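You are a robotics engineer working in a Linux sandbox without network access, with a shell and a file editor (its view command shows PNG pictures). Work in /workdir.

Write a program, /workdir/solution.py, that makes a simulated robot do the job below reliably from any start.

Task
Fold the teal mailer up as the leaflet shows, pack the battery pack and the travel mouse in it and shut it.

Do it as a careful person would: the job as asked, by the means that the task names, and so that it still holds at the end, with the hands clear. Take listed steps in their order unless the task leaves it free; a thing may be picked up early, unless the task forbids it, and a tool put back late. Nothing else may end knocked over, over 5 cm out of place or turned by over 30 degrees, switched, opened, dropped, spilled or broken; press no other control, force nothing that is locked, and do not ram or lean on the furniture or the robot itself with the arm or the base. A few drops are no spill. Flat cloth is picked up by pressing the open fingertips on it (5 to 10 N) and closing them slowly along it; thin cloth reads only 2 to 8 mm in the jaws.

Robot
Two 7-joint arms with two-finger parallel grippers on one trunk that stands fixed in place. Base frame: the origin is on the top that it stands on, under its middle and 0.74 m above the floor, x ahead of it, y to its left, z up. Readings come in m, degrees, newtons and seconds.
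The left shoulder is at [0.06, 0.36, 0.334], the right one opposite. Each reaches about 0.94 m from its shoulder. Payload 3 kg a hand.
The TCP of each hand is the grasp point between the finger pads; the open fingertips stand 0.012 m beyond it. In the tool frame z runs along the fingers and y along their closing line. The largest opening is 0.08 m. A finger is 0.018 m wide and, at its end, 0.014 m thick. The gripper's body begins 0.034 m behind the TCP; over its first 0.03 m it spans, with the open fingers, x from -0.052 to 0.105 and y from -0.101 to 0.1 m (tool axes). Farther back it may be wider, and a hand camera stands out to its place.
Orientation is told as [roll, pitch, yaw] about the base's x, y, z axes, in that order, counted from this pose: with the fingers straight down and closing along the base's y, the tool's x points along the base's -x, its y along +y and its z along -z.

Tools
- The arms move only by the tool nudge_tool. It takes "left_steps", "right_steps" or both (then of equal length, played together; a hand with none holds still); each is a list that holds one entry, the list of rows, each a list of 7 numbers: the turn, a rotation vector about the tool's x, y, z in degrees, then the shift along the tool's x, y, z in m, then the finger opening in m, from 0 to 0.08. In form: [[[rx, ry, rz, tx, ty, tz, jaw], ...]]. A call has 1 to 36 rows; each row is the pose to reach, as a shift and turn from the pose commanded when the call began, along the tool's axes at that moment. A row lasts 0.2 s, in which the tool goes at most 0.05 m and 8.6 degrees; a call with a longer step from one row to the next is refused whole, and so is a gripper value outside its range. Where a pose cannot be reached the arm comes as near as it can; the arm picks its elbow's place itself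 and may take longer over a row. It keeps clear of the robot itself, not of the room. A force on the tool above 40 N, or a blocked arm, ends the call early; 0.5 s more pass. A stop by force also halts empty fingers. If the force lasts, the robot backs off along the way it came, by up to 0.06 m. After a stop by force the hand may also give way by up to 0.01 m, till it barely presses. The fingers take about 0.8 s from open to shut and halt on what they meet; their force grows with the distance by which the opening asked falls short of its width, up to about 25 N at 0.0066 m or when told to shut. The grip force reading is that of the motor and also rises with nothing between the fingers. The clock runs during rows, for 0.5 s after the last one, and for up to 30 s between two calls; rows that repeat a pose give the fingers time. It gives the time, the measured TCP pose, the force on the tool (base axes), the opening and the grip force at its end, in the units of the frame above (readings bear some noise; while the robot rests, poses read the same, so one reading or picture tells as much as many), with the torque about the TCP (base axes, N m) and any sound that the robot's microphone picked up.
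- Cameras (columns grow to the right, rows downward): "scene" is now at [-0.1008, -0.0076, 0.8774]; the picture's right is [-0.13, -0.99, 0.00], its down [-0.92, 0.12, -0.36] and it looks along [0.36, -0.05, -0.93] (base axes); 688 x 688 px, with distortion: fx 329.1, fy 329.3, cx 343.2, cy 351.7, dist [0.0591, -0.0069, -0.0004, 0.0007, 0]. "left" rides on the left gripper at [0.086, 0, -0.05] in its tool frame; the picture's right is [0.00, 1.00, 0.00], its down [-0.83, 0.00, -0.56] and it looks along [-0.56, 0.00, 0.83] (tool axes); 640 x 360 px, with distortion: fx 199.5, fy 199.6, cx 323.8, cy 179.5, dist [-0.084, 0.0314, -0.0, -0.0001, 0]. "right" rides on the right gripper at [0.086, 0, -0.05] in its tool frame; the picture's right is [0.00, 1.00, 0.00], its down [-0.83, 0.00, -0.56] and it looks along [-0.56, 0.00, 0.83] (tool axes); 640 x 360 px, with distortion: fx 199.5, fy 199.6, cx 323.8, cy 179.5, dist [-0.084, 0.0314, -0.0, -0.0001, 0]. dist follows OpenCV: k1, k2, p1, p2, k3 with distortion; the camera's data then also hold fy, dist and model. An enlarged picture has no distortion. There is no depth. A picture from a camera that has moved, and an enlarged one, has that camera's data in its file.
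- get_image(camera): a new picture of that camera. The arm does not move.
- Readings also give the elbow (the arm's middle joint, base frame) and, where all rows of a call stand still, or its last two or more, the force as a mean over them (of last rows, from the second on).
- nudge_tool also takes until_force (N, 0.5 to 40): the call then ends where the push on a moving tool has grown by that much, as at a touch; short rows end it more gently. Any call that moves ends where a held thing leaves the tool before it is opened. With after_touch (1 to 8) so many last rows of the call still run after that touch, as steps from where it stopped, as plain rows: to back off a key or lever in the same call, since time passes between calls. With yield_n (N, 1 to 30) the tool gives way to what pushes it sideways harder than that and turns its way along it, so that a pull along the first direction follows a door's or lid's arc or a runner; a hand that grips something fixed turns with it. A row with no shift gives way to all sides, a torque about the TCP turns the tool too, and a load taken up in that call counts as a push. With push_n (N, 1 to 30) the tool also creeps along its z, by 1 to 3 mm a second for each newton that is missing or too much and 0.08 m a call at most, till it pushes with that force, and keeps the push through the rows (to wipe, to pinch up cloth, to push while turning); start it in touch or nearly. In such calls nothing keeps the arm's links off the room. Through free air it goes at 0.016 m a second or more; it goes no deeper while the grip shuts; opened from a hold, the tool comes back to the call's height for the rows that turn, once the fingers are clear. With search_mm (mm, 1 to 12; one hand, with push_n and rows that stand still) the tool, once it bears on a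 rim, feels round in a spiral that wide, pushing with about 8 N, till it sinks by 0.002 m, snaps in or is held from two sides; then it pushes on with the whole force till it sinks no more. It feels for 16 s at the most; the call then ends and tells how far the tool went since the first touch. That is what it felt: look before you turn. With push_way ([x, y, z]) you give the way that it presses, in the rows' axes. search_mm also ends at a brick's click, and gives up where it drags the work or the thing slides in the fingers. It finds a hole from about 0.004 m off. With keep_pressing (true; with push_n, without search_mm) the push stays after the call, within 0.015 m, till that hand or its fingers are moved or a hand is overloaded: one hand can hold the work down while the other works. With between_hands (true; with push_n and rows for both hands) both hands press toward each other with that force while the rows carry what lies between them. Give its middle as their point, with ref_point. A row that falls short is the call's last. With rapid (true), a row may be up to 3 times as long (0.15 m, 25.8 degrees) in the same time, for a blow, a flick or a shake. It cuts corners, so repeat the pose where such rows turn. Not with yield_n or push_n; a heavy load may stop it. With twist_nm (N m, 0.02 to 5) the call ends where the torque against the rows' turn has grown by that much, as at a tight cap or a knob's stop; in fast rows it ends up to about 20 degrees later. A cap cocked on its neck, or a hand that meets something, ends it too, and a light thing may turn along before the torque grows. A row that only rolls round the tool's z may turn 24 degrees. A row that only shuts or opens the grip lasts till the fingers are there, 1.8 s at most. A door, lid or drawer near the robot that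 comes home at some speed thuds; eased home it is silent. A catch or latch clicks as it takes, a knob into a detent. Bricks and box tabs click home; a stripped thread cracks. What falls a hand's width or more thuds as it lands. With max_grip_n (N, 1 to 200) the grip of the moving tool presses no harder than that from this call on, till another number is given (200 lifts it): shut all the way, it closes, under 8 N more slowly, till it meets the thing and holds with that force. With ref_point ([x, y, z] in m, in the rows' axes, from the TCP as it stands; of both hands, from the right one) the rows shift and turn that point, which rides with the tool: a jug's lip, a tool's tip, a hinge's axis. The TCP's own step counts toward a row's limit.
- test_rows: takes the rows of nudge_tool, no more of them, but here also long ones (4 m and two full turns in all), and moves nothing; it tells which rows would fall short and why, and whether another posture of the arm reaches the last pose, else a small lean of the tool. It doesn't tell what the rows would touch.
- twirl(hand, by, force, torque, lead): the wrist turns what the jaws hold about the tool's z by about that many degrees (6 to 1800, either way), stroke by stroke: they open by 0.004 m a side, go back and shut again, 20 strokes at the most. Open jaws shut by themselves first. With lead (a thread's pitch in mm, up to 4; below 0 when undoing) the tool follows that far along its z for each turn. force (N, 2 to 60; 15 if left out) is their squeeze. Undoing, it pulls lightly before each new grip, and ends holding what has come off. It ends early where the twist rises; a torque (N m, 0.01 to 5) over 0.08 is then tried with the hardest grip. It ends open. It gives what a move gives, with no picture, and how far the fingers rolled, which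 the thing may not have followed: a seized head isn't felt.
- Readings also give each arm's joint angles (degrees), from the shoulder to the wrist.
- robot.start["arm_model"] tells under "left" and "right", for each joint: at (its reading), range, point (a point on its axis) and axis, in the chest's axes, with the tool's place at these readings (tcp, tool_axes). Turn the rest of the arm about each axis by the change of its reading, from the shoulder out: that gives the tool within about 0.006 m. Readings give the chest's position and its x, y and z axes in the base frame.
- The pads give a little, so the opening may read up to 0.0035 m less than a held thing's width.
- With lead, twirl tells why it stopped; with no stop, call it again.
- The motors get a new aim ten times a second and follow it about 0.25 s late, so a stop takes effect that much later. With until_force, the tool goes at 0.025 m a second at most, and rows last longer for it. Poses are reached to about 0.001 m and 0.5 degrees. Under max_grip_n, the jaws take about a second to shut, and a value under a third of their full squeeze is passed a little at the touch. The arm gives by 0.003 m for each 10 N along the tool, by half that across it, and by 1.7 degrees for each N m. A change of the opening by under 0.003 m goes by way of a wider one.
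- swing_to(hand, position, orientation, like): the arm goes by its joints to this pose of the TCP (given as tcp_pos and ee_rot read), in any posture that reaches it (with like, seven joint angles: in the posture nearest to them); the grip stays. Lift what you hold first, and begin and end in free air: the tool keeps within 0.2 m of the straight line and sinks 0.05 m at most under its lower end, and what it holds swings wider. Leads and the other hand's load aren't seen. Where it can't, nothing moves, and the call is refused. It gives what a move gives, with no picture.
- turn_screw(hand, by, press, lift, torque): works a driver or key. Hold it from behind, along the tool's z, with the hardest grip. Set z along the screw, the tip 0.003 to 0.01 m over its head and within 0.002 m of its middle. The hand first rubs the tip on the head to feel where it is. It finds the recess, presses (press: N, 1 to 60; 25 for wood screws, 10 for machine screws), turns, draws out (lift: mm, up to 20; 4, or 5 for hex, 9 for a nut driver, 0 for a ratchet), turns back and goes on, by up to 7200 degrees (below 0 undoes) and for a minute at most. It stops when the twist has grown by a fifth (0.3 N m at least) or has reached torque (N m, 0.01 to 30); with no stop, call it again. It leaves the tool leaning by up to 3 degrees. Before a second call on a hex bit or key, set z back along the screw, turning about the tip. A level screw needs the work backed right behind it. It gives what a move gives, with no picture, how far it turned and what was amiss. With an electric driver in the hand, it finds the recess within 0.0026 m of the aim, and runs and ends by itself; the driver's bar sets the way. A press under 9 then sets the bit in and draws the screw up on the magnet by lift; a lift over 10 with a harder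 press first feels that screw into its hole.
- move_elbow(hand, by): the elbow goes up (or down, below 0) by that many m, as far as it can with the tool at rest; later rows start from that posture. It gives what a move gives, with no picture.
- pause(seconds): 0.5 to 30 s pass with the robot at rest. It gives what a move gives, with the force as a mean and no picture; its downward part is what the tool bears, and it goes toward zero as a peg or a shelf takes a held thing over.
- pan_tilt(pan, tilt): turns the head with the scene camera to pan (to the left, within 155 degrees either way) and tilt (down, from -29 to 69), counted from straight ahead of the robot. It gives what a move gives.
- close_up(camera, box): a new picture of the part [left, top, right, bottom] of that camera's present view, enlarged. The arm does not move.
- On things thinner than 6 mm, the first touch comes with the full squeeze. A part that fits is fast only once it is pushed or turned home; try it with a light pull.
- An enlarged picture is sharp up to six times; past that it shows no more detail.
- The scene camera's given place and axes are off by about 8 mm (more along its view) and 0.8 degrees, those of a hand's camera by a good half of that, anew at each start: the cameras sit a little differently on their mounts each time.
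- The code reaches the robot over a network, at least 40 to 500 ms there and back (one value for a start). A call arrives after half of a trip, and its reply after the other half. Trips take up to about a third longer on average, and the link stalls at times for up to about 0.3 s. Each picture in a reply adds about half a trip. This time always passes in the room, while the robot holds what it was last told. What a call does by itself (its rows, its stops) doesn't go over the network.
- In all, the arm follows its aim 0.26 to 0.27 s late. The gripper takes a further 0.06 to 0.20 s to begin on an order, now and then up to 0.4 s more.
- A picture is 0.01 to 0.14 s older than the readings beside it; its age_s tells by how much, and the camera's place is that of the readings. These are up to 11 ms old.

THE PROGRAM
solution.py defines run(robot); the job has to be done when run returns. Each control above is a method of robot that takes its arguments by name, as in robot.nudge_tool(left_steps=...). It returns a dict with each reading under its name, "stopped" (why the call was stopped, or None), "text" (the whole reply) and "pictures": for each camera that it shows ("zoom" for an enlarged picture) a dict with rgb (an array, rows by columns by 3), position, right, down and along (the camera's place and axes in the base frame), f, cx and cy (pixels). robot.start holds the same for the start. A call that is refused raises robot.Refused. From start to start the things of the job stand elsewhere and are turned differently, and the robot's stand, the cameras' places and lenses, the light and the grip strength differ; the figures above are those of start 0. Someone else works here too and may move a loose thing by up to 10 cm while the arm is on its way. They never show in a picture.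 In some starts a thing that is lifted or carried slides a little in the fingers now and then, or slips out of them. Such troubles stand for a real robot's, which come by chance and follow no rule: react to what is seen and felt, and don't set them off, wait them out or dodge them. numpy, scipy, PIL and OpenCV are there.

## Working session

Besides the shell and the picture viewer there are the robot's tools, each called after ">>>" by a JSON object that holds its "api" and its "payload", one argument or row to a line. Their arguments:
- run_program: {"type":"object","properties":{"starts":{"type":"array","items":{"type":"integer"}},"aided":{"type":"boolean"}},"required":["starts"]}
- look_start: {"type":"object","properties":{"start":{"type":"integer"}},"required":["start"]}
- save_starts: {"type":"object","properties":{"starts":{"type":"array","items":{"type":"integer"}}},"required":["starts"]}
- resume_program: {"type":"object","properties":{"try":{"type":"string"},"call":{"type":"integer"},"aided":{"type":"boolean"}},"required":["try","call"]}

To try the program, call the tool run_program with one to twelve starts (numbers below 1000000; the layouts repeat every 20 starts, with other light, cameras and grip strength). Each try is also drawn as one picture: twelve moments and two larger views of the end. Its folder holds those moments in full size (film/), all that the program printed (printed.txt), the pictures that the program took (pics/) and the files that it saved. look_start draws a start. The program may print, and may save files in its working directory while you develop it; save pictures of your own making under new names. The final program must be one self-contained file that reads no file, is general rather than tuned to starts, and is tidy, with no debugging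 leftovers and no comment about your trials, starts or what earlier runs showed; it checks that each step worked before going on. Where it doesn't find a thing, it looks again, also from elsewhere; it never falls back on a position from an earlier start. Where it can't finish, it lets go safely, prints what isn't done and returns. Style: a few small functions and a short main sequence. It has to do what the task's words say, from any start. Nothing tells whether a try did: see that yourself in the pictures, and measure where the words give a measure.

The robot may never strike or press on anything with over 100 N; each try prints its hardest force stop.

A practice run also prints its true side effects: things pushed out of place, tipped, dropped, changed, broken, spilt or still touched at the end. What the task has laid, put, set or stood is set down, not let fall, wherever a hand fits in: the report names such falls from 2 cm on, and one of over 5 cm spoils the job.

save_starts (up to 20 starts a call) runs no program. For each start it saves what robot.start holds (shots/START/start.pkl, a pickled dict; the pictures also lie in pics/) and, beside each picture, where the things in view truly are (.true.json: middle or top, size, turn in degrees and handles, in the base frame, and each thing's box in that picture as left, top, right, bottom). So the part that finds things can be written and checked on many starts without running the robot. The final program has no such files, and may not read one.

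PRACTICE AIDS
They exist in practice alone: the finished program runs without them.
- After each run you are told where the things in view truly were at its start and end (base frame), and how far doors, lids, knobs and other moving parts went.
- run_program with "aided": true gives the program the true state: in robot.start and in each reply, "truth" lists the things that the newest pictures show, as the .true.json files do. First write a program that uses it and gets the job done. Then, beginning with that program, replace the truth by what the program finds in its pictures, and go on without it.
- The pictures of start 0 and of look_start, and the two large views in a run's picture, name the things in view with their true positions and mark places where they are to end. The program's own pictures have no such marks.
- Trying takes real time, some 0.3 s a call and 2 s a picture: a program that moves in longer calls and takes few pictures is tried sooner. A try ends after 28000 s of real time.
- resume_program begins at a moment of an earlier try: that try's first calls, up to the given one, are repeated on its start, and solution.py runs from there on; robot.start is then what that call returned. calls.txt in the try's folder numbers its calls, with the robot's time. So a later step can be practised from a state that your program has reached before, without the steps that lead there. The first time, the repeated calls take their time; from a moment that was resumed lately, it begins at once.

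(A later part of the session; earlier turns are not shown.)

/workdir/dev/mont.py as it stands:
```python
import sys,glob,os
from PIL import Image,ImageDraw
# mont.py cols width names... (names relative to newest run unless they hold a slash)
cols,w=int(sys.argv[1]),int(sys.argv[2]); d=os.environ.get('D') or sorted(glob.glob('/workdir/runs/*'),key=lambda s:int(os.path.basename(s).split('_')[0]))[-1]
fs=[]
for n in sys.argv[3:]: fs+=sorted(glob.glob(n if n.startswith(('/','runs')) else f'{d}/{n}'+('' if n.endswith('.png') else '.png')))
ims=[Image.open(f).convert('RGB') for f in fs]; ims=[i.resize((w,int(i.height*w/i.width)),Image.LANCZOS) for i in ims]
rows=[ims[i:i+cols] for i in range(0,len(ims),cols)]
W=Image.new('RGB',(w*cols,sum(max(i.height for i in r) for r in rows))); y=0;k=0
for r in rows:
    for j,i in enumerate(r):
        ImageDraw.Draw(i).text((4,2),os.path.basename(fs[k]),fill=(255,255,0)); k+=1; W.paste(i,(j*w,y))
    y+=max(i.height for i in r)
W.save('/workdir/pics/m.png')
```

>>> {"api": "run_program", "payload": {
  "starts": [5,25,45,65],
  "aided": true
}}

```text
start 5: the program ran to its end; ended at 16 s after 2 calls; force stops 0; side effects: none; picture: runs/016_start5/film.png
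truly, at the start (base frame, m): teal mailer middle [0.372, -0.025, 0.002], turned 92.0 degrees; battery pack middle [0.228, 0.159, 0.008], turned 80.0 degrees; teal mailer inside top [0.368, -0.026, 0.003], turned 92.0 degrees; travel mouse middle [0.305, -0.38, 0.013], turned 96.0 degrees; teal mailer left inner wall middle [0.38, -0.211, 0.002], turned to 0.0 degrees (shut 90.0, open 0.0); teal mailer left wall top middle [0.378, -0.179, 0.002], turned to 0.0 degrees (shut 90.0, open 0.0); teal mailer left front ear middle [0.459, -0.133, 0.002], turned to -0.0 degrees (shut 90.0, open 0.0); teal mailer left outer wall middle [0.377, -0.146, 0.002], turned to -0.0 degrees (shut 90.0, open 0.0); teal mailer right front ear middle [0.449, 0.089, 0.002], turned to -0.0 degrees (shut 90.0, open 0.0); teal mailer left back ear middle [0.294, -0.14, 0.002], turned to 0.0 degrees (shut 90.0, open 0.0); teal mailer right inner wall middle [0.364, 0.16, 0.002], turned to 0.0 degrees (shut 90.0, open 0.0); teal mailer front wall middle [0.455, -0.022, 0.002], turned to -0.0 degrees (shut 90.0, open 0.0); teal mailer right wall top middle [0.365, 0.128, 0.002], turned to 0.0 degrees (shut 90.0, open 0.0); teal mailer right outer wall middle [0.366, 0.095, 0.002], turned to -0.0 degrees (shut 90.0, open 0.0); teal mailer left lid wing middle [0.21, -0.134, 0.002], turned to 0.0 degrees (shut 90.0, open 0.0); teal mailer back wall middle [0.288, -0.029, 0.002], turned to -0.0 degrees (shut 90.0, open 0.0)
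truly, at the end (base frame, m): teal mailer middle [0.372, -0.025, 0.002], turned 92.0 degrees; battery pack middle [0.228, 0.159, 0.008], turned 80.0 degrees; teal mailer inside top [0.368, -0.026, 0.003], turned 92.0 degrees; travel mouse middle [0.305, -0.38, 0.013], turned 96.0 degrees; teal mailer left inner wall middle [0.38, -0.211, 0.002], turned to 0.0 degrees (shut 90.0, open 0.0); teal mailer left wall top middle [0.378, -0.179, 0.002], turned to 0.0 degrees (shut 90.0, open 0.0); teal mailer left front ear middle [0.459, -0.133, 0.002], turned to -0.0 degrees (shut 90.0, open 0.0); teal mailer left outer wall middle [0.377, -0.146, 0.002], turned to -0.0 degrees (shut 90.0, open 0.0); teal mailer right front ear middle [0.449, 0.089, 0.002], turned to -0.0 degrees (shut 90.0, open 0.0); teal mailer left back ear middle [0.294, -0.14, 0.002], turned to 0.0 degrees (shut 90.0, open 0.0); teal mailer right inner wall middle [0.364, 0.16, 0.002], turned to 0.0 degrees (shut 90.0, open 0.0); teal mailer front wall middle [0.455, -0.022, 0.002], turned to -0.0 degrees (shut 90.0, open 0.0); teal mailer right wall top middle [0.365, 0.128, 0.002], turned to 0.0 degrees (shut 90.0, open 0.0); teal mailer right outer wall middle [0.366, 0.095, 0.002], turned to -0.0 degrees (shut 90.0, open 0.0); teal mailer left lid wing middle [0.21, -0.134, 0.002], turned to 0.0 degrees (shut 90.0, open 0.0); teal mailer back wall middle [0.288, -0.029, 0.002], turned to -0.0 degrees (shut 90.0, open 0.0)
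truly, parts that move: teal mailer left inner wall turns from 90 (shut) to 0 (open) degrees: 0 at the start, 0 to 0 on the way, 0 at the end; teal mailer left wall top turns from 90 (shut) to 0 (open) degrees: 0 at the start, 0 to 0 on the way, 0 at the end; teal mailer left front ear turns from 90 (shut) to 0 (open) degrees: -0 at the start, -0 to -0 on the way, -0 at the end; teal mailer left outer wall turns from 90 (shut) to 0 (open) degrees: -0 at the start, -0 to -0 on the way, -0 at the end; teal mailer right front ear turns from 90 (shut) to 0 (open) degrees: -0 at the start, -0 to -0 on the way, -0 at the end; teal mailer left back ear turns from 90 (shut) to 0 (open) degrees: 0 at the start, 0 to 0 on the way, 0 at the end; teal mailer right inner wall turns from 90 (shut) to 0 (open) degrees: 0 at the start, 0 to 0 on the way, 0 at the end; teal mailer front wall turns from 90 (shut) to 0 (open) degrees: -0 at the start, -0 to -0 on the way, -0 at the end
1797874996.0582774 15.499639511108398
2.9835903644561768

start 25: the program ran to its end; ended at 16 s after 2 calls; force stops 0; side effects: none; picture: runs/016_start25/film.png
truly, at the start (base frame, m): teal mailer middle [0.372, -0.025, 0.002], turned 92.0 degrees; battery pack middle [0.228, 0.159, 0.008], turned 80.0 degrees; teal mailer inside top [0.368, -0.026, 0.003], turned 92.0 degrees; travel mouse middle [0.305, -0.38, 0.013], turned 96.0 degrees; teal mailer right front ear middle [0.449, 0.089, 0.002], turned to -0.0 degrees (shut 90.0, open 0.0); teal mailer right inner wall middle [0.364, 0.16, 0.002], turned to 0.0 degrees (shut 90.0, open 0.0); teal mailer right wall top middle [0.365, 0.128, 0.002], turned to 0.0 degrees (shut 90.0, open 0.0); teal mailer left inner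 wall middle [0.38, -0.211, 0.002], turned to 0.0 degrees (shut 90.0, open 0.0); teal mailer left front ear middle [0.459, -0.133, 0.002], turned to -0.0 degrees (shut 90.0, open 0.0); teal mailer right outer wall middle [0.366, 0.095, 0.002], turned to -0.0 degrees (shut 90.0, open 0.0); teal mailer left wall top middle [0.378, -0.179, 0.002], turned to 0.0 degrees (shut 90.0, open 0.0); teal mailer front wall middle [0.455, -0.022, 0.002], turned to -0.0 degrees (shut 90.0, open 0.0); teal mailer left outer wall middle [0.377, -0.146, 0.002], turned to -0.0 degrees (shut 90.0, open 0.0); teal mailer right back ear middle [0.285, 0.082, 0.002], turned to 0.0 degrees (shut 90.0, open 0.0); teal mailer back wall middle [0.288, -0.029, 0.002], turned to -0.0 degrees (shut 90.0, open 0.0); teal mailer left back ear middle [0.294, -0.14, 0.002], turned to 0.0 degrees (shut 90.0, open 0.0)
truly, at the end (base frame, m): teal mailer middle [0.372, -0.025, 0.002], turned 92.0 degrees; battery pack middle [0.228, 0.159, 0.008], turned 80.0 degrees; teal mailer inside top [0.368, -0.026, 0.003], turned 92.0 degrees; travel mouse middle [0.305, -0.38, 0.013], turned 96.0 degrees; teal mailer right front ear middle [0.449, 0.089, 0.002], turned to -0.0 degrees (shut 90.0, open 0.0); teal mailer right inner wall middle [0.364, 0.16, 0.002], turned to 0.0 degrees (shut 90.0, open 0.0); teal mailer right wall top middle [0.365, 0.128, 0.002], turned to 0.0 degrees (shut 90.0, open 0.0); teal mailer left inner wall middle [0.38, -0.211, 0.002], turned to 0.0 degrees (shut 90.0, open 0.0); teal mailer left front ear middle [0.459, -0.133, 0.002], turned to -0.0 degrees (shut 90.0, open 0.0); teal mailer right outer wall middle [0.366, 0.095, 0.002], turned to -0.0 degrees (shut 90.0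, open 0.0); teal mailer left wall top middle [0.378, -0.179, 0.002], turned to 0.0 degrees (shut 90.0, open 0.0); teal mailer front wall middle [0.455, -0.022, 0.002], turned to -0.0 degrees (shut 90.0, open 0.0); teal mailer left outer wall middle [0.377, -0.146, 0.002], turned to -0.0 degrees (shut 90.0, open 0.0); teal mailer right back ear middle [0.285, 0.082, 0.002], turned to 0.0 degrees (shut 90.0, open 0.0); teal mailer back wall middle [0.288, -0.029, 0.002], turned to -0.0 degrees (shut 90.0, open 0.0); teal mailer left back ear middle [0.294, -0.14, 0.002], turned to 0.0 degrees (shut 90.0, open 0.0)
truly, parts that move: teal mailer right front ear turns from 90 (shut) to 0 (open) degrees: -0 at the start, -0 to -0 on the way, -0 at the end; teal mailer right inner wall turns from 90 (shut) to 0 (open) degrees: 0 at the start, 0 to 0 on the way, 0 at the end; teal mailer right wall top turns from 90 (shut) to 0 (open) degrees: 0 at the start, 0 to 0 on the way, 0 at the end; teal mailer left inner wall turns from 90 (shut) to 0 (open) degrees: 0 at the start, 0 to 0 on the way, 0 at the end; teal mailer left front ear turns from 90 (shut) to 0 (open) degrees: -0 at the start, -0 to -0 on the way, -0 at the end; teal mailer right outer wall turns from 90 (shut) to 0 (open) degrees: -0 at the start, -0 to -0 on the way, -0 at the end; teal mailer left wall top turns from 90 (shut) to 0 (open) degrees: 0 at the start, 0 to 0 on the way, 0 at the end; teal mailer front wall turns from 90 (shut) to 0 (open) degrees: -0 at the start, -0 to -0 on the way, -0 at the end
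1797874994.314204 15.496596813201904
2.84036922454834

start 45: the program ran to its end; ended at 16 s after 2 calls; force stops 0; side effects: none; picture: runs/016_start45/film.png
truly, at the start (base frame, m): teal mailer middle [0.372, -0.025, 0.002], turned 93.0 degrees; battery pack middle [0.228, 0.159, 0.008], turned 80.0 degrees; teal mailer inside top [0.368, -0.026, 0.003], turned 93.0 degrees; travel mouse middle [0.305, -0.38, 0.013], turned 96.0 degrees; teal mailer left inner wall middle [0.38, -0.211, 0.002], turned to 0.0 degrees (shut 90.0, open 0.0); teal mailer left wall top middle [0.378, -0.179, 0.002], turned to 0.0 degrees (shut 90.0, open 0.0); teal mailer left front ear middle [0.459, -0.133, 0.002], turned to -0.0 degrees (shut 90.0, open 0.0); teal mailer left outer wall middle [0.377, -0.146, 0.002], turned to -0.0 degrees (shut 90.0, open 0.0); teal mailer right front ear middle [0.449, 0.089, 0.002], turned to -0.0 degrees (shut 90.0, open 0.0); teal mailer left back ear middle [0.294, -0.14, 0.002], turned to 0.0 degrees (shut 90.0, open 0.0); teal mailer right inner wall middle [0.363, 0.16, 0.002], turned to 0.0 degrees (shut 90.0, open 0.0); teal mailer front wall middle [0.455, -0.022, 0.002], turned to -0.0 degrees (shut 90.0, open 0.0); teal mailer right wall top middle [0.365, 0.128, 0.002], turned to 0.0 degrees (shut 90.0, open 0.0); teal mailer right outer wall middle [0.366, 0.095, 0.002], turned to -0.0 degrees (shut 90.0, open 0.0); teal mailer left lid wing middle [0.21, -0.134, 0.002], turned to 0.0 degrees (shut 90.0, open 0.0)
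truly, at the end (base frame, m): teal mailer middle [0.372, -0.025, 0.002], turned 93.0 degrees; battery pack middle [0.228, 0.159, 0.008], turned 80.0 degrees; teal mailer inside top [0.368, -0.026, 0.003], turned 93.0 degrees; travel mouse middle [0.305, -0.38, 0.013], turned 96.0 degrees; teal mailer left inner wall middle [0.38, -0.211, 0.002], turned to 0.0 degrees (shut 90.0, open 0.0); teal mailer left wall top middle [0.378, -0.179, 0.002], turned to 0.0 degrees (shut 90.0, open 0.0); teal mailer left front ear middle [0.459, -0.133, 0.002], turned to -0.0 degrees (shut 90.0, open 0.0); teal mailer left outer wall middle [0.377, -0.146, 0.002], turned to -0.0 degrees (shut 90.0, open 0.0); teal mailer right front ear middle [0.449, 0.089, 0.002], turned to -0.0 degrees (shut 90.0, open 0.0); teal mailer left back ear middle [0.294, -0.14, 0.002], turned to 0.0 degrees (shut 90.0, open 0.0); teal mailer right inner wall middle [0.363, 0.16, 0.002], turned to 0.0 degrees (shut 90.0, open 0.0); teal mailer front wall middle [0.455, -0.022, 0.002], turned to -0.0 degrees (shut 90.0, open 0.0); teal mailer right wall top middle [0.365, 0.128, 0.002], turned to 0.0 degrees (shut 90.0, open 0.0); teal mailer right outer wall middle [0.366, 0.095, 0.002], turned to -0.0 degrees (shut 90.0, open 0.0); teal mailer left lid wing middle [0.21, -0.134, 0.002], turned to 0.0 degrees (shut 90.0, open 0.0)
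truly, parts that move: teal mailer left inner wall turns from 90 (shut) to 0 (open) degrees: 0 at the start, 0 to 0 on the way, 0 at the end; teal mailer left wall top turns from 90 (shut) to 0 (open) degrees: 0 at the start, 0 to 0 on the way, 0 at the end; teal mailer left front ear turns from 90 (shut) to 0 (open) degrees: -0 at the start, -0 to -0 on the way, -0 at the end; teal mailer left outer wall turns from 90 (shut) to 0 (open) degrees: -0 at the start, -0 to -0 on the way, -0 at the end; teal mailer right front ear turns from 90 (shut) to 0 (open) degrees: -0 at the start, -0 to -0 on the way, -0 at the end; teal mailer left back ear turns from 90 (shut) to 0 (open) degrees: 0 at the start, 0 to 0 on the way, 0 at the end; teal mailer right inner wall turns from 90 (shut) to 0 (open) degrees: 0 at the start, 0 to 0 on the way, 0 at the end; teal mailer front wall turns from 90 (shut) to 0 (open) degrees: -0 at the start, -0 to -0 on the way, -0 at the end
1797874995.3994713 14.992666482925415
2.6962177753448486

start 65: the program ran to its end; ended at 16 s after 2 calls; force stops 0; side effects: none; picture: runs/016_start65/film.png
truly, at the start (base frame, m): teal mailer middle [0.372, -0.025, 0.002], turned 93.0 degrees; battery pack middle [0.228, 0.159, 0.008], turned 80.0 degrees; teal mailer inside top [0.368, -0.026, 0.003], turned 93.0 degrees; travel mouse middle [0.305, -0.38, 0.013], turned 96.0 degrees; teal mailer right front ear middle [0.449, 0.089, 0.002], turned to -0.0 degrees (shut 90.0, open 0.0); teal mailer front wall middle [0.455, -0.022, 0.002], turned to -0.0 degrees (shut 90.0, open 0.0); teal mailer right outer wall middle [0.366, 0.095, 0.002], turned to -0.0 degrees (shut 90.0, open 0.0); teal mailer right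 wall top middle [0.365, 0.128, 0.002], turned to 0.0 degrees (shut 90.0, open 0.0); teal mailer right inner wall middle [0.363, 0.16, 0.002], turned to 0.0 degrees (shut 90.0, open 0.0); teal mailer left front ear middle [0.459, -0.133, 0.002], turned to -0.0 degrees (shut 90.0, open 0.0); teal mailer left inner wall middle [0.38, -0.211, 0.002], turned to 0.0 degrees (shut 90.0, open 0.0); teal mailer right back ear middle [0.285, 0.082, 0.002], turned to 0.0 degrees (shut 90.0, open 0.0); teal mailer left wall top middle [0.378, -0.179, 0.002], turned to 0.0 degrees (shut 90.0, open 0.0); teal mailer left outer wall middle [0.377, -0.146, 0.002], turned to -0.0 degrees (shut 90.0, open 0.0); teal mailer back wall middle [0.288, -0.029, 0.002], turned to -0.0 degrees (shut 90.0, open 0.0); teal mailer left back ear middle [0.294, -0.14, 0.002], turned to 0.0 degrees (shut 90.0, open 0.0)
truly, at the end (base frame, m): teal mailer middle [0.372, -0.025, 0.002], turned 93.0 degrees; battery pack middle [0.228, 0.159, 0.008], turned 80.0 degrees; teal mailer inside top [0.368, -0.026, 0.003], turned 93.0 degrees; travel mouse middle [0.305, -0.38, 0.013], turned 96.0 degrees; teal mailer right front ear middle [0.449, 0.089, 0.002], turned to -0.0 degrees (shut 90.0, open 0.0); teal mailer front wall middle [0.455, -0.022, 0.002], turned to -0.0 degrees (shut 90.0, open 0.0); teal mailer right outer wall middle [0.366, 0.095, 0.002], turned to -0.0 degrees (shut 90.0, open 0.0); teal mailer right wall top middle [0.365, 0.128, 0.002], turned to 0.0 degrees (shut 90.0, open 0.0); teal mailer right inner wall middle [0.363, 0.16, 0.002], turned to 0.0 degrees (shut 90.0, open 0.0); teal mailer left front ear middle [0.459, -0.133, 0.002], turned to -0.0 degrees (shut 90.0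, open 0.0); teal mailer left inner wall middle [0.38, -0.211, 0.002], turned to 0.0 degrees (shut 90.0, open 0.0); teal mailer right back ear middle [0.285, 0.082, 0.002], turned to 0.0 degrees (shut 90.0, open 0.0); teal mailer left wall top middle [0.378, -0.179, 0.002], turned to 0.0 degrees (shut 90.0, open 0.0); teal mailer left outer wall middle [0.377, -0.146, 0.002], turned to -0.0 degrees (shut 90.0, open 0.0); teal mailer back wall middle [0.288, -0.029, 0.002], turned to -0.0 degrees (shut 90.0, open 0.0); teal mailer left back ear middle [0.294, -0.14, 0.002], turned to 0.0 degrees (shut 90.0, open 0.0)
truly, parts that move: teal mailer right front ear turns from 90 (shut) to 0 (open) degrees: -0 at the start, -0 to -0 on the way, -0 at the end; teal mailer front wall turns from 90 (shut) to 0 (open) degrees: -0 at the start, -0 to -0 on the way, -0 at the end; teal mailer right outer wall turns from 90 (shut) to 0 (open) degrees: -0 at the start, -0 to -0 on the way, -0 at the end; teal mailer right wall top turns from 90 (shut) to 0 (open) degrees: 0 at the start, 0 to 0 on the way, 0 at the end; teal mailer right inner wall turns from 90 (shut) to 0 (open) degrees: 0 at the start, 0 to 0 on the way, 0 at the end; teal mailer left front ear turns from 90 (shut) to 0 (open) degrees: -0 at the start, -0 to -0 on the way, -0 at the end; teal mailer left inner wall turns from 90 (shut) to 0 (open) degrees: 0 at the start, 0 to 0 on the way, 0 at the end; teal mailer right back ear turns from 90 (shut) to 0 (open) degrees: 0 at the start, 0 to 0 on the way, 0 at the end
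1797874996.155822 15.038954496383667
2.85127329826355
```

```bash
cd /workdir
ls runs/015_start5 runs/015_start5/film runs/015_start5/pics | head -50; python -c "
from PIL import Image
import glob
for f in sorted(glob.glob('runs/015_start5/film/*'))[:20]: print(f,Image.open(f).size if f.endswith('png') else '')"
```

```text
runs/015_start5:
a.pkl
a.png
calls.txt
film
film.png
pics
printed.txt
r.pkl
r.png
s.pkl
s.png
solution.py

runs/015_start5/film:
00_0s.png
01_21s.png
02_61s.png
03_132s.png
04_202s.png
05_263s.png
06_365s.png
07_426s.png
08_518s.png
09_586s.png
10_678s.png
11_740s.png

runs/015_start5/pics:
000_left.json
000_left.png
000_right.json
000_right.png
000_scene.json
000_scene.png
006_right.json
006_right.png
008_right.json
008_right.png
011_right.json
011_right.png
015_right.json
015_right.png
018_right.json
018_right.png
022_right.json
022_right.png
025_right.json
025_right.png
031_right.json
runs/015_start5/film/00_0s.png (640, 400)
runs/015_start5/film/01_21s.png (640, 400)
runs/015_start5/film/02_61s.png (640, 400)
runs/015_start5/film/03_132s.png (640, 400)
runs/015_start5/film/04_202s.png (640, 400)
runs/015_start5/film/05_263s.png (640, 400)
runs/015_start5/film/06_365s.png (640, 400)
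runs/015_start5/film/07_426s.png (640, 400)
runs/015_start5/film/08_518s.png (640, 400)
runs/015_start5/film/09_586s.png (640, 400)
runs/015_start5/film/10_678s.png (640, 400)
runs/015_start5/film/11_740s.png (640, 400)
```

View /workdir/runs/015_start5/film.png

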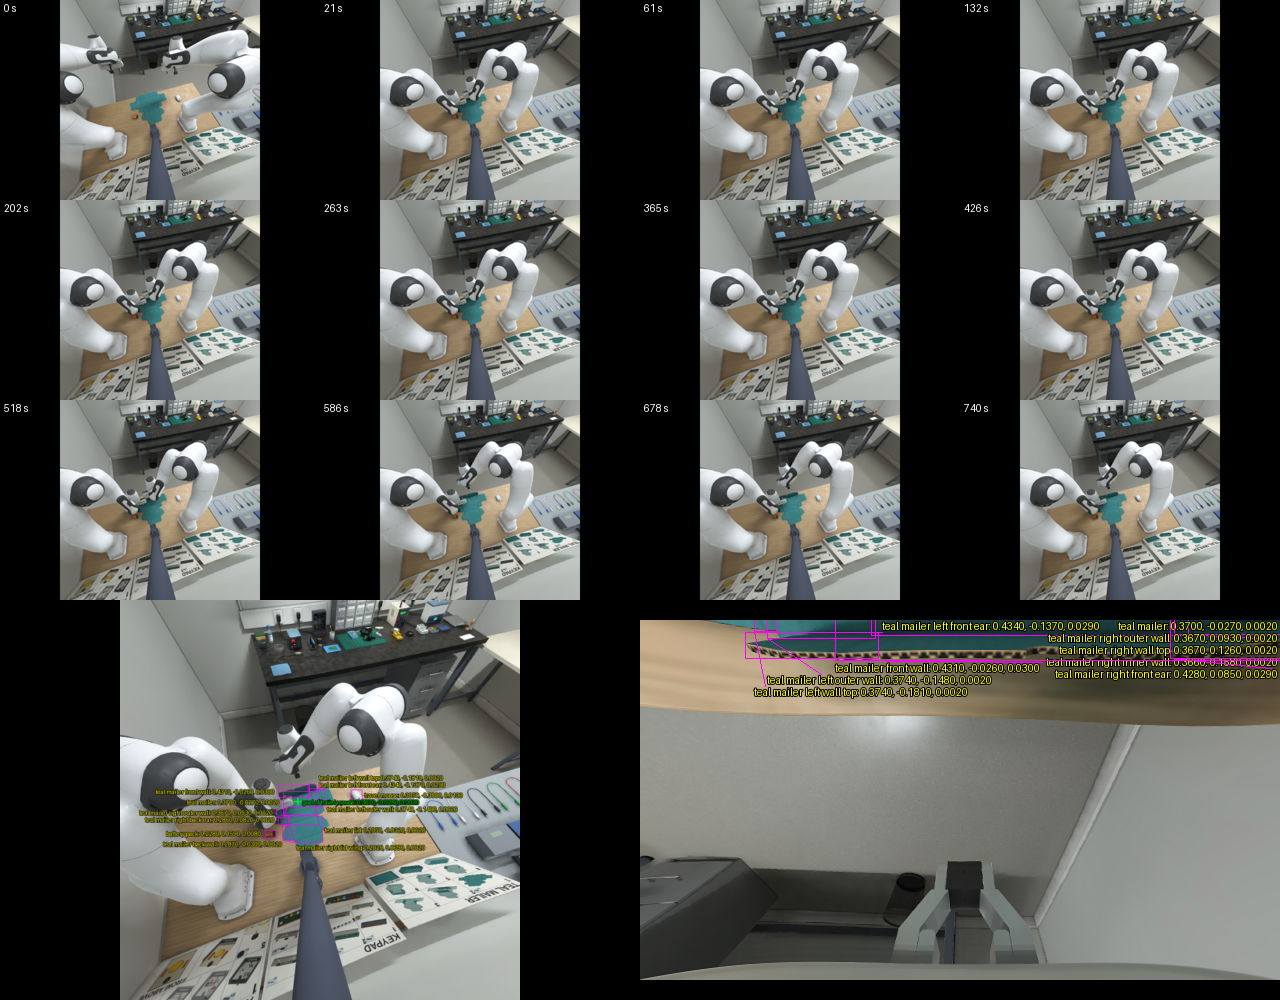

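```bash
cd /workdir && ls runs/00[2-6]*/*.png | tr '\n' ' '; python dev/mont.py 3 520 'runs/003_start14/[a-eg-z]*.png' 'runs/004_start14/[a-eg-z]*.png'
```

```text
runs/002_start0/blank_zoom.png runs/002_start0/film.png runs/002_start0/leaf_zoom.png runs/002_start0/pt2_scene.png runs/003_start14/film.png runs/003_start14/l1_zoom.png runs/003_start14/l_left.png runs/003_start14/leaf_zoom.png runs/003_start14/pt2_scene.png runs/004_start14/film.png runs/004_start14/l00_zoom.png runs/004_start14/l01_zoom.png runs/004_start14/l02_zoom.png runs/004_start14/l10_zoom.png runs/004_start14/l11_zoom.png runs/004_start14/l12_zoom.png runs/004_start14/l_left.png runs/005_start5/a.png runs/005_start5/b.png runs/005_start5/c.png runs/005_start5/d.png runs/005_start5/e.png runs/005_start5/f.png runs/005_start5/film.png runs/005_start5/g.png runs/006_start8/a.png runs/006_start8/d.png runs/006_start8/e.png runs/006_start8/e2.png runs/006_start8/f.png runs/006_start8/film.png runs/006_start8/z0.png runs/006_start8/z1.png runs/006_start8/z2.png runs/006_start8/z3.png runs/006_start8/z4.png runs/006_start8/z5.png runs/006_start8/z6.png runs/006_start8/z7.png 
```

View /workdir/pics/m.png

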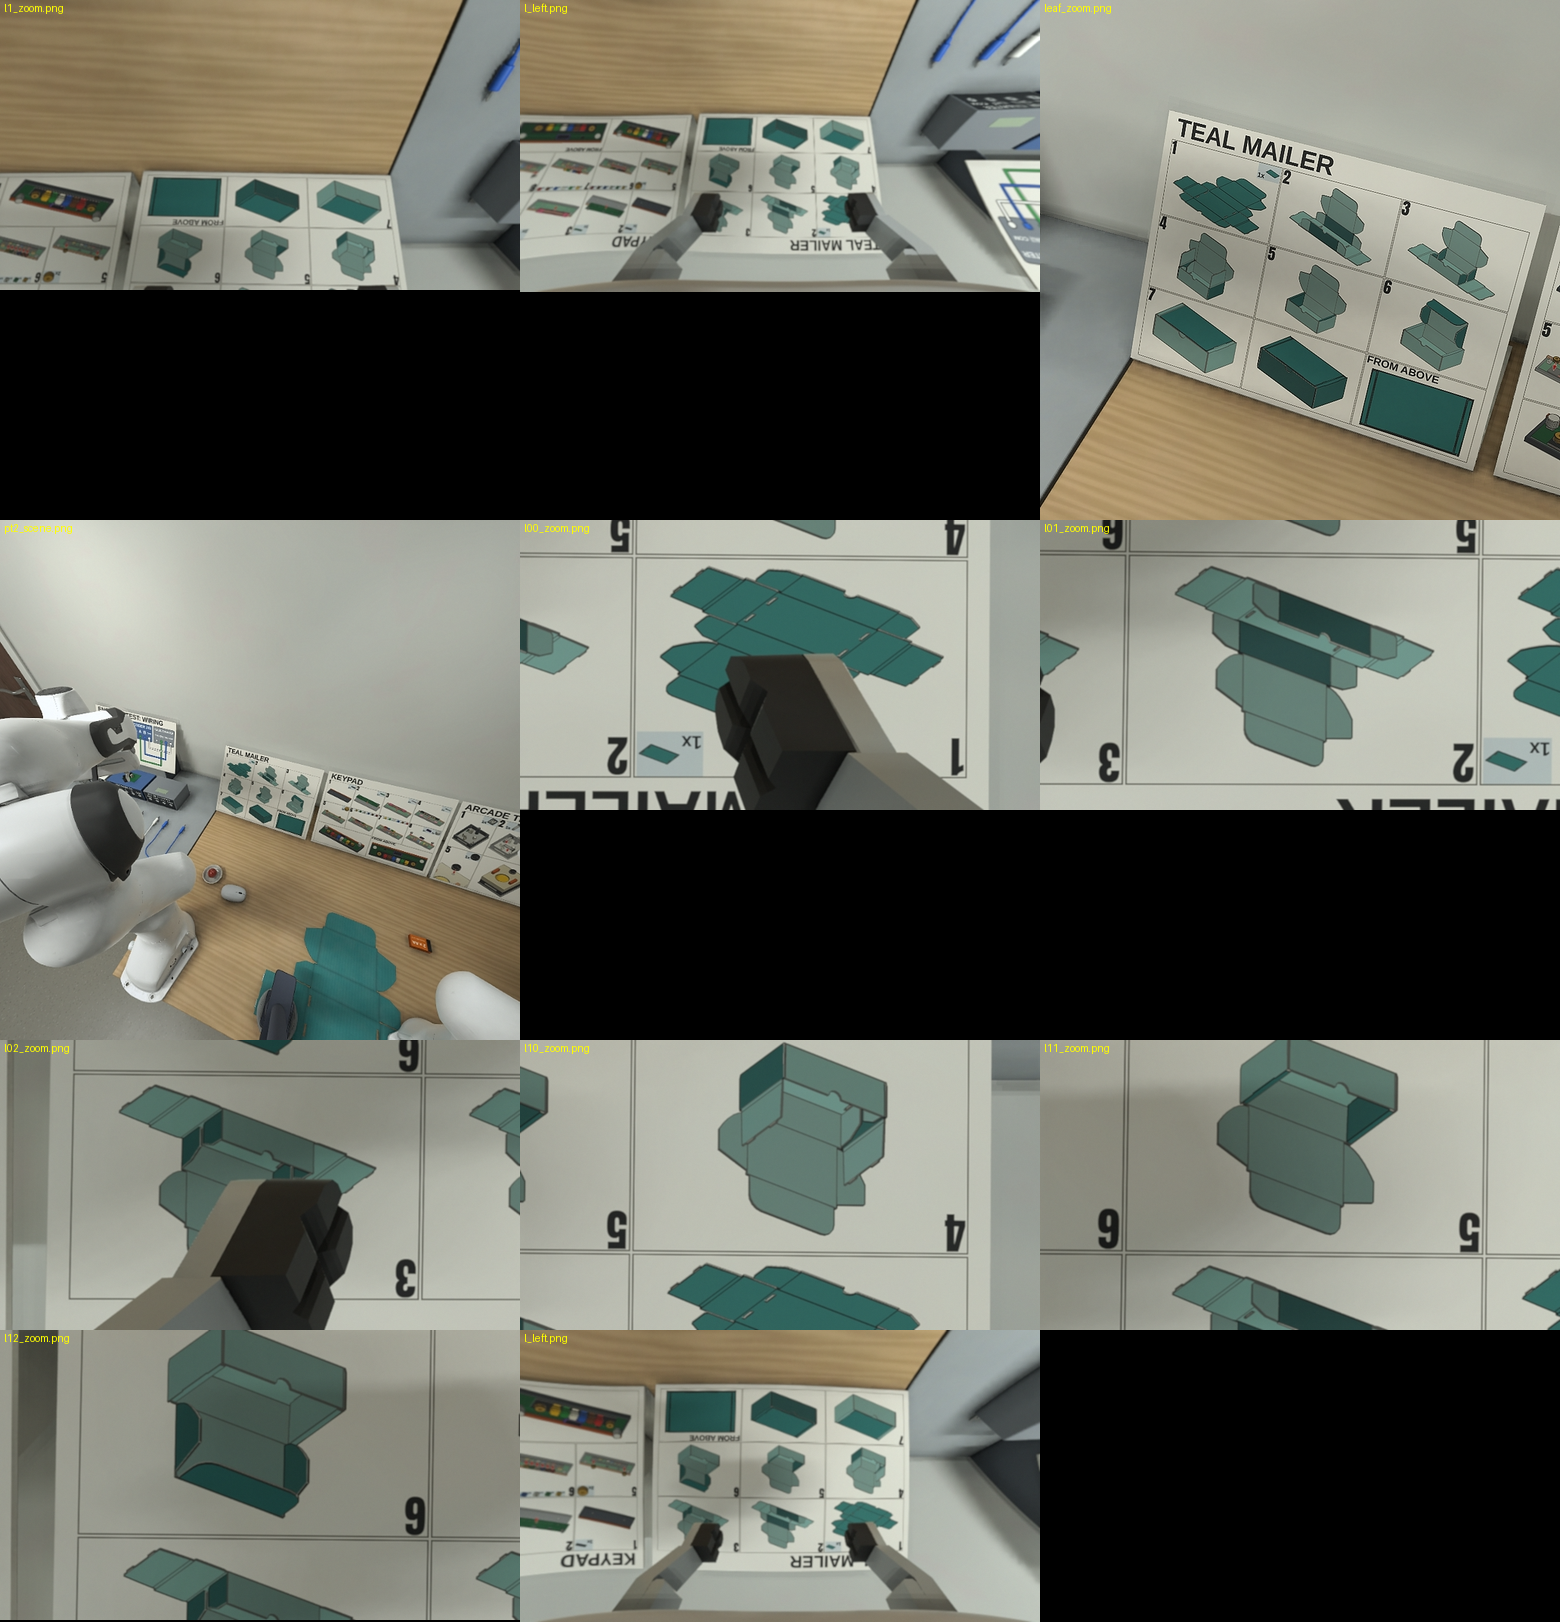

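```bash
cd /workdir && python dev/mont.py 3 500 'runs/005_start5/[b-e].png' runs/005_start5/g.png runs/006_start8/d.png runs/006_start8/e.png runs/006_start8/e2.png runs/006_start8/f.png
```

```text
(no output)
```

View /workdir/pics/m.png

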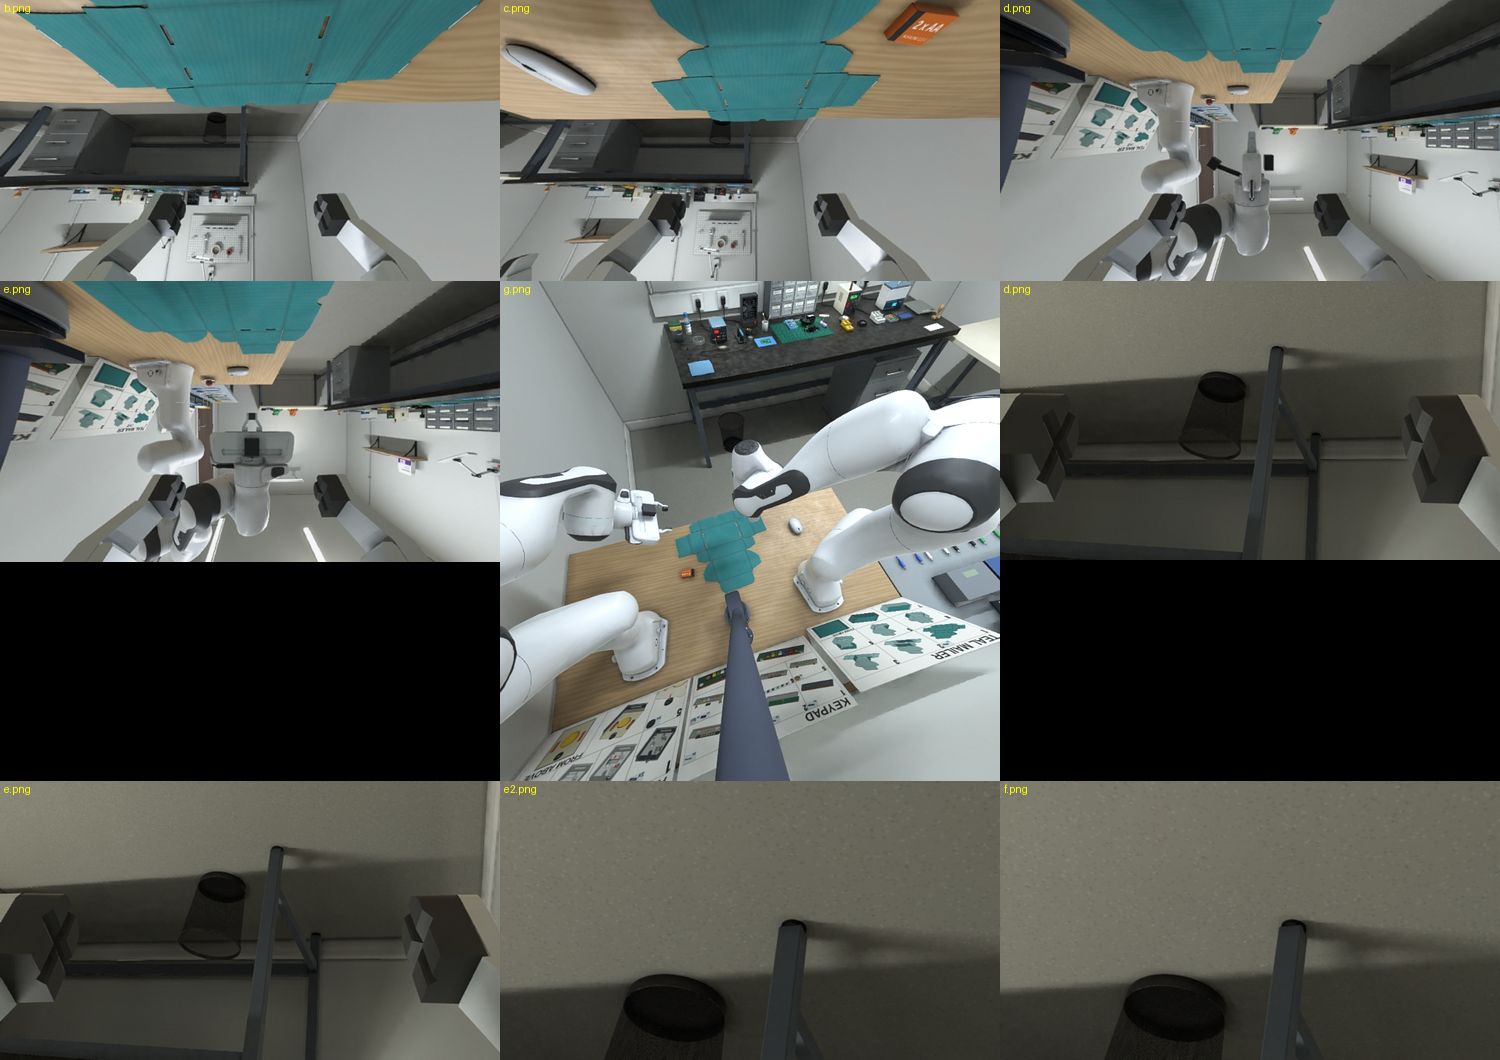

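```bash
cd /workdir
python - <<'EOF'
import json,glob
for s in range(20):
    d={}
    for f in glob.glob(f'/workdir/shots/{s}/**/*.true.json',recursive=True):
        j=json.load(open(f)); j=j if isinstance(j,list) else j.get('things',j)
        for t in j:
            if 'mailer ' in t['name'] or 'goal' in t['name']: continue
            d[t['name']]=(t.get('centre',t.get('middle'))[:2],t.get('yaw'))
    print(s,' '.join(f"{k[:7]} {v[0]} {v[1]}" for k,v in sorted(d.items())))
EOF
```

```text
0 battery [0.272, 0.32] -108.0 teal ma [0.306, -0.037] 110.0 travel  [0.305, -0.38] 96.0
1 battery [0.143, 0.017] 26.0 teal ma [0.37, -0.121] 101.0 travel  [0.305, -0.48] 96.0
2 battery [0.412, 0.182] -168.0 teal ma [0.335, -0.029] 127.0 travel  [0.305, -0.38] 96.0
3 battery [0.174, 0.094] 115.0 teal ma [0.29, -0.15] 68.0 travel  [0.305, -0.48] 96.0
4 battery [0.199, 0.056] -109.0 blue te [0.04, -0.887] None blue te [-0.058, -0.929] 90.0 red tra [0.077, -0.593] 173.0 small w [0.077, -0.593] 173.0 teal ma [0.32, -0.143] 96.0 travel  [0.255, -0.48] 96.0 white t [0.04, -1.019] None white t [-0.058, -0.977] 90.0
5 battery [0.228, 0.159] 80.0 teal ma [0.372, -0.025] 92.0 travel  [0.305, -0.38] 96.0
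6 battery [0.279, -0.453] -140.0 keypad  [0.639, -0.19] -90.0 teal ma [0.138, -0.151] -74.0 travel  [0.115, 0.177] -86.0
7 battery [0.344, 0.294] 47.0 teal ma [0.274, 0.008] 102.0 travel  [0.305, -0.38] 96.0
8 battery [0.291, 0.206] -37.0 teal ma [0.313, -0.104] 91.0 travel  [0.305, -0.48] 96.0
9 battery [0.416, 0.007] -121.0 teal ma [0.257, -0.142] 111.0 travel  [0.301, -0.479] 95.0
10 battery [0.289, 0.181] -7.0 teal ma [0.255, -0.092] 103.0 travel  [0.305, -0.43] 96.0
11 battery [0.392, 0.258] -176.0 teal ma [0.266, -0.035] 61.0 travel  [0.287, -0.378] 95.0
12 battery [0.238, 0.323] -106.0 teal ma [0.277, -0.026] 120.0 travel  [0.305, -0.38] 96.0
13 battery [0.352, 0.16] 147.0 teal ma [0.331, -0.098] 126.0 travel  [0.305, -0.48] 96.0
14 battery [0.305, -0.357] 94.0 keypad  [0.639, -0.19] -90.0 teal ma [0.029, -0.159] -91.0 trackba [0.639, -0.62] -90.0 travel  [0.238, 0.229] -172.0
15 battery [0.312, 0.546] 105.0 teal ma [0.3, 0.21] 75.0 travel  [0.164, -0.145] -160.0
16 battery [0.313, 0.149] -175.0 blue te [0.04, -0.887] None blue te [-0.058, -0.929] 90.0 red tra [0.094, -0.55] -147.0 small w [0.094, -0.55] -147.0 teal ma [0.213, -0.109] 78.0 travel  [0.255, -0.48] 96.0 white t [0.04, -1.019] None white t [-0.058, -1.061] 90.0
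17 battery [0.339, 0.166] 170.0 teal ma [0.305, -0.087] 103.0 travel  [0.305, -0.48] 96.0
18 battery [0.104, 0.174] -4.0 teal ma [0.28, -0.054] 87.0 travel  [0.305, -0.38] 96.0
19 battery [0.414, 0.239] 117.0 teal ma [0.344, -0.028] 117.0 travel  [0.249, -0.382] 96.0
```

```bash
cd /workdir && cat > dev/kin.py <<'EOF'
import numpy as np,pickle
from scipy.spatial.transform import Rotation as Rot
AM=pickle.load(open('/workdir/shots/5/start.pkl','rb'))['arm_model']
CH=np.array([0,0,.334])
def rv(v):
    a=np.linalg.norm(v)
    if a<1e-12: return np.eye(3)
    k=v/a;K=np.array([[0,-k[2],k[1]],[k[2],0,-k[0]],[-k[1],k[0],0]]);return np.eye(3)+np.sin(a)*K+(1-np.cos(a))*K@K
def fk(h,q):
    m=AM[h];R=np.eye(3);t=np.zeros(3);P=[];A=[]
    for i in range(7):
        p=np.array(m['point'][i]);a=np.array(m['axis'][i]);a=a/np.linalg.norm(a)
        P.append(R@p+t+CH);A.append(R@a)
        Ri=rv(a*np.radians(q[i]-m['at'][i]));t=R@(p-Ri@p)+t;R=R@Ri
    return R@m['tcp']+t+CH,R@np.array(m['tool_axes']).T,np.array(P),np.array(A)
def ik(h,p,R,q0,it=60,pull=0.,home=None):
    rg=np.array(AM[h]['range']);lo,hi=rg[:,0]+1,rg[:,1]-1;q=np.array(q0,float)
    for k in range(it):
        x,Q,P,A=fk(h,q);e=np.r_[p-x,.3*Rot.from_matrix(R@Q.T).as_rotvec()]
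        if np.linalg.norm(e)<2e-4 and (not pull or k>8): break
        J=np.vstack([np.cross(A,x-P).T,.3*A.T]);n=np.linalg.norm(e);e=e*min(1,.08/n)
        w=np.ones(7)
        for _ in range(3):
            Jw=J*w;G=Jw.T@np.linalg.inv(Jw@Jw.T+1e-5*np.eye(6));d=w*(G@e)
            if pull: z=np.radians(home-q)*pull*w;d+=z-w*(G@(J@z))
            qn=q+np.degrees(d);bad=((qn<lo)|(qn>hi))&(w>0)
            if not bad.any():break
            w[bad]=0
        q=np.clip(qn,lo,hi)
    x,Q,P,A=fk(h,q)
    return q,np.linalg.norm(p-x)+.3*np.linalg.norm(Rot.from_matrix(R@Q.T).as_rotvec())
def margin(h,q):
    rg=np.array(AM[h]['range']);return np.minimum(q-rg[:,0],rg[:,1]-q)
def sols(h,p,R,n=30,seed=0):
    g=np.random.default_rng(seed);out=[]
    for i in range(n):
        q0=np.array([0,10,0,140,0,30,-45.])+g.normal(size=7)*[50,25,50,15,70,25,80]
        rg=np.array(AM[h]['range']);q,e=ik(h,p,R,np.clip(q0,rg[:,0]+5,rg[:,1]-5))
        if e<1e-3: out.append(q)
    return out
EOF
python - <<'EOF'
import sys;sys.path.insert(0,'dev')
from kin import *
from lib0 import rpy2R,rot
def pose(axis,cam):
    z=-np.array(axis,float);z/=np.linalg.norm(z);x=np.array(cam,float);x-=z*(x@z);x/=np.linalg.norm(x);return np.c_[x,np.cross(z,x),z]
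s,c=lambda a:np.sin(np.radians(a)),lambda a:np.cos(np.radians(a))
T=[('mouse vert','right',[.25,-.38,.015],pose([0,0,1],[0,1,0])),
('mouse vert2','right',[.255,-.48,.015],pose([0,0,1],[0,1,0])),
('mouse vert3','right',[.305,-.38,.015],pose([0,0,1],[0,-1,0])),
('bat18','left',[.104,.174,.015],pose([0,0,1],[0,1,0])),
('bat18r','right',[.104,.174,.015],pose([0,0,1],[0,1,0])),
('frontear','left',[.28,.125,.03],pose([0,0,1],[0,1,0])),
('sideflap lean','left',[.355,.225,.02],pose([0,s(40),c(40)],[0,-1,0])),
('sideflap vert','left',[.355,.25,.02],pose([0,0,1],[-1,0,0])),
('tuck side flat','right',[.60,-.06,.0],pose([0,-1,0],[1,0,0])),
('tuck side flat b','right',[.60,-.06,.0],pose([0,-1,0],[-1,0,0])),
('tuck side up','right',[.41,-.06,.19],pose([0,-1,0],[0,0,1])),
('tuck side up b','right',[.41,-.06,.19],pose([0,-1,0],[0,0,-1])),
('wing camup','left',[.40,.06,.125],pose([0,1,0],[0,0,1])),
('wing camdown','left',[.40,.06,.125],pose([0,1,0],[0,0,-1])),
('walltop hold','left',[.355,.10,.07],pose([0,s(40),c(40)],[0,1,0])),
]
for n,h,p,R in T:
    S=sols(h,np.array(p),R);print(n,len(S))
    if S:
        S.sort(key=lambda q:-min(margin(h,q).min(),25)+.05*abs(q[2])+.02*abs(q[0]))
        for q in S[:2]: P=fk(h,q)[2];print('   ',q.round().astype(int),'elbow',P[3].round(2),'wrist',P[4].round(2))
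EOF
```

```text
mouse vert 17
    [ 13  19  -3 163 143   1 -43] elbow [ 0.23 -0.32  0.61] wrist [ 0.31 -0.32  0.22]
    [ -29   18    5  163 -139    2 -155] elbow [ 0.22 -0.44  0.61] wrist [ 0.29 -0.46  0.22]
mouse vert2 21
    [-18  19   4 160 127  -2 -51] elbow [ 0.24 -0.41  0.6 ] wrist [ 0.32 -0.43  0.22]
    [ -35   21   -7  155 -149   -5 -162] elbow [ 0.21 -0.48  0.6 ] wrist [ 0.28 -0.56  0.22]
mouse vert3 25
    [  -7   21  -12  155 -131   -6   23] elbow [ 0.25 -0.4   0.6 ] wrist [ 0.34 -0.46  0.22]
    [ -22   19   -2  161 -112   -1   -2] elbow [ 0.23 -0.43  0.61] wrist [ 0.3  -0.47  0.22]
bat18 15
    [  88   19    0  161  154    0 -155] elbow [0.07 0.18 0.61] wrist [0.07 0.09 0.22]
    [ 101   18   -6  164  138    3 -132] elbow [0.03 0.18 0.61] wrist [0.04 0.12 0.22]
bat18r 7
    [  77   33    7  127  -11   20 -177] elbow [ 0.1  -0.12  0.55] wrist [0.11 0.09 0.22]
    [  74   33   10  127  -15   21 -174] elbow [ 0.11 -0.12  0.55] wrist [0.11 0.09 0.22]
frontear 22
    [  4  18  27 160 -67   9   7] elbow [0.23 0.31 0.61] wrist [0.29 0.21 0.24]
    [ 19  16  14 162 -56   5  -1] elbow [0.21 0.29 0.62] wrist [0.28 0.21 0.24]
sideflap lean 27
    [ 17  18  -3 157  98  40   8] elbow [0.23 0.31 0.61] wrist [0.34 0.29 0.23]
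    [ -8  19  20 157  96  33   7] elbow [0.24 0.36 0.61] wrist [0.34 0.29 0.23]
sideflap vert 29
    [-16  20  19 160 -73   7  76] elbow [0.24 0.38 0.61] wrist [0.33 0.34 0.23]
    [-10  19  14 160 -70   5  73] elbow [0.24 0.37 0.61] wrist [0.33 0.33 0.23]
tuck side flat 11
    [  4  61   6 100  95  82 108] elbow [ 0.37 -0.33  0.42] wrist [ 0.57 -0.27  0.08]
    [ 11  60   0 100 100  87 109] elbow [ 0.37 -0.3   0.42] wrist [ 0.57 -0.27  0.08]
tuck side flat b 23
    [  2  61   9 100  94  81 -72] elbow [ 0.38 -0.33  0.42] wrist [ 0.57 -0.27  0.08]
    [ -1  61  12 100  92  78 -72] elbow [ 0.38 -0.35  0.41] wrist [ 0.57 -0.27  0.08]
tuck side up 24
    [ -2  14  17 150 103  82  15] elbow [ 0.22 -0.34  0.62] wrist [ 0.39 -0.27  0.28]
    [ 22  14  -6 150 106  87  16] elbow [ 0.21 -0.31  0.62] wrist [ 0.39 -0.27  0.27]
tuck side up b 24
    [   9   14    7  150  105   84 -165] elbow [ 0.21 -0.33  0.62] wrist [ 0.39 -0.27  0.27]
    [   1   14   15  150  104   83 -165] elbow [ 0.21 -0.34  0.62] wrist [ 0.39 -0.27  0.28]
wing camup 25
    [ 19  26  -3 147 106  89   7] elbow [0.26 0.29 0.58] wrist [0.39 0.27 0.21]
    [ 22  26  -6 147 107  91   8] elbow [0.26 0.29 0.58] wrist [0.39 0.27 0.21]
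wing camdown 22
    [   4   26   11  147  103   83 -174] elbow [0.27 0.33 0.58] wrist [0.39 0.27 0.21]
    [   2   26   13  147  103   83 -174] elbow [0.27 0.33 0.58] wrist [0.39 0.27 0.21]
walltop hold 27
    [ -45   52   50  145 -123   -3   26] elbow [0.3  0.52 0.49] wrist [0.39 0.29 0.18]
    [  37   11   -1  154  107   33 -157] elbow [0.17 0.28 0.63] wrist [0.32 0.17 0.28]
```

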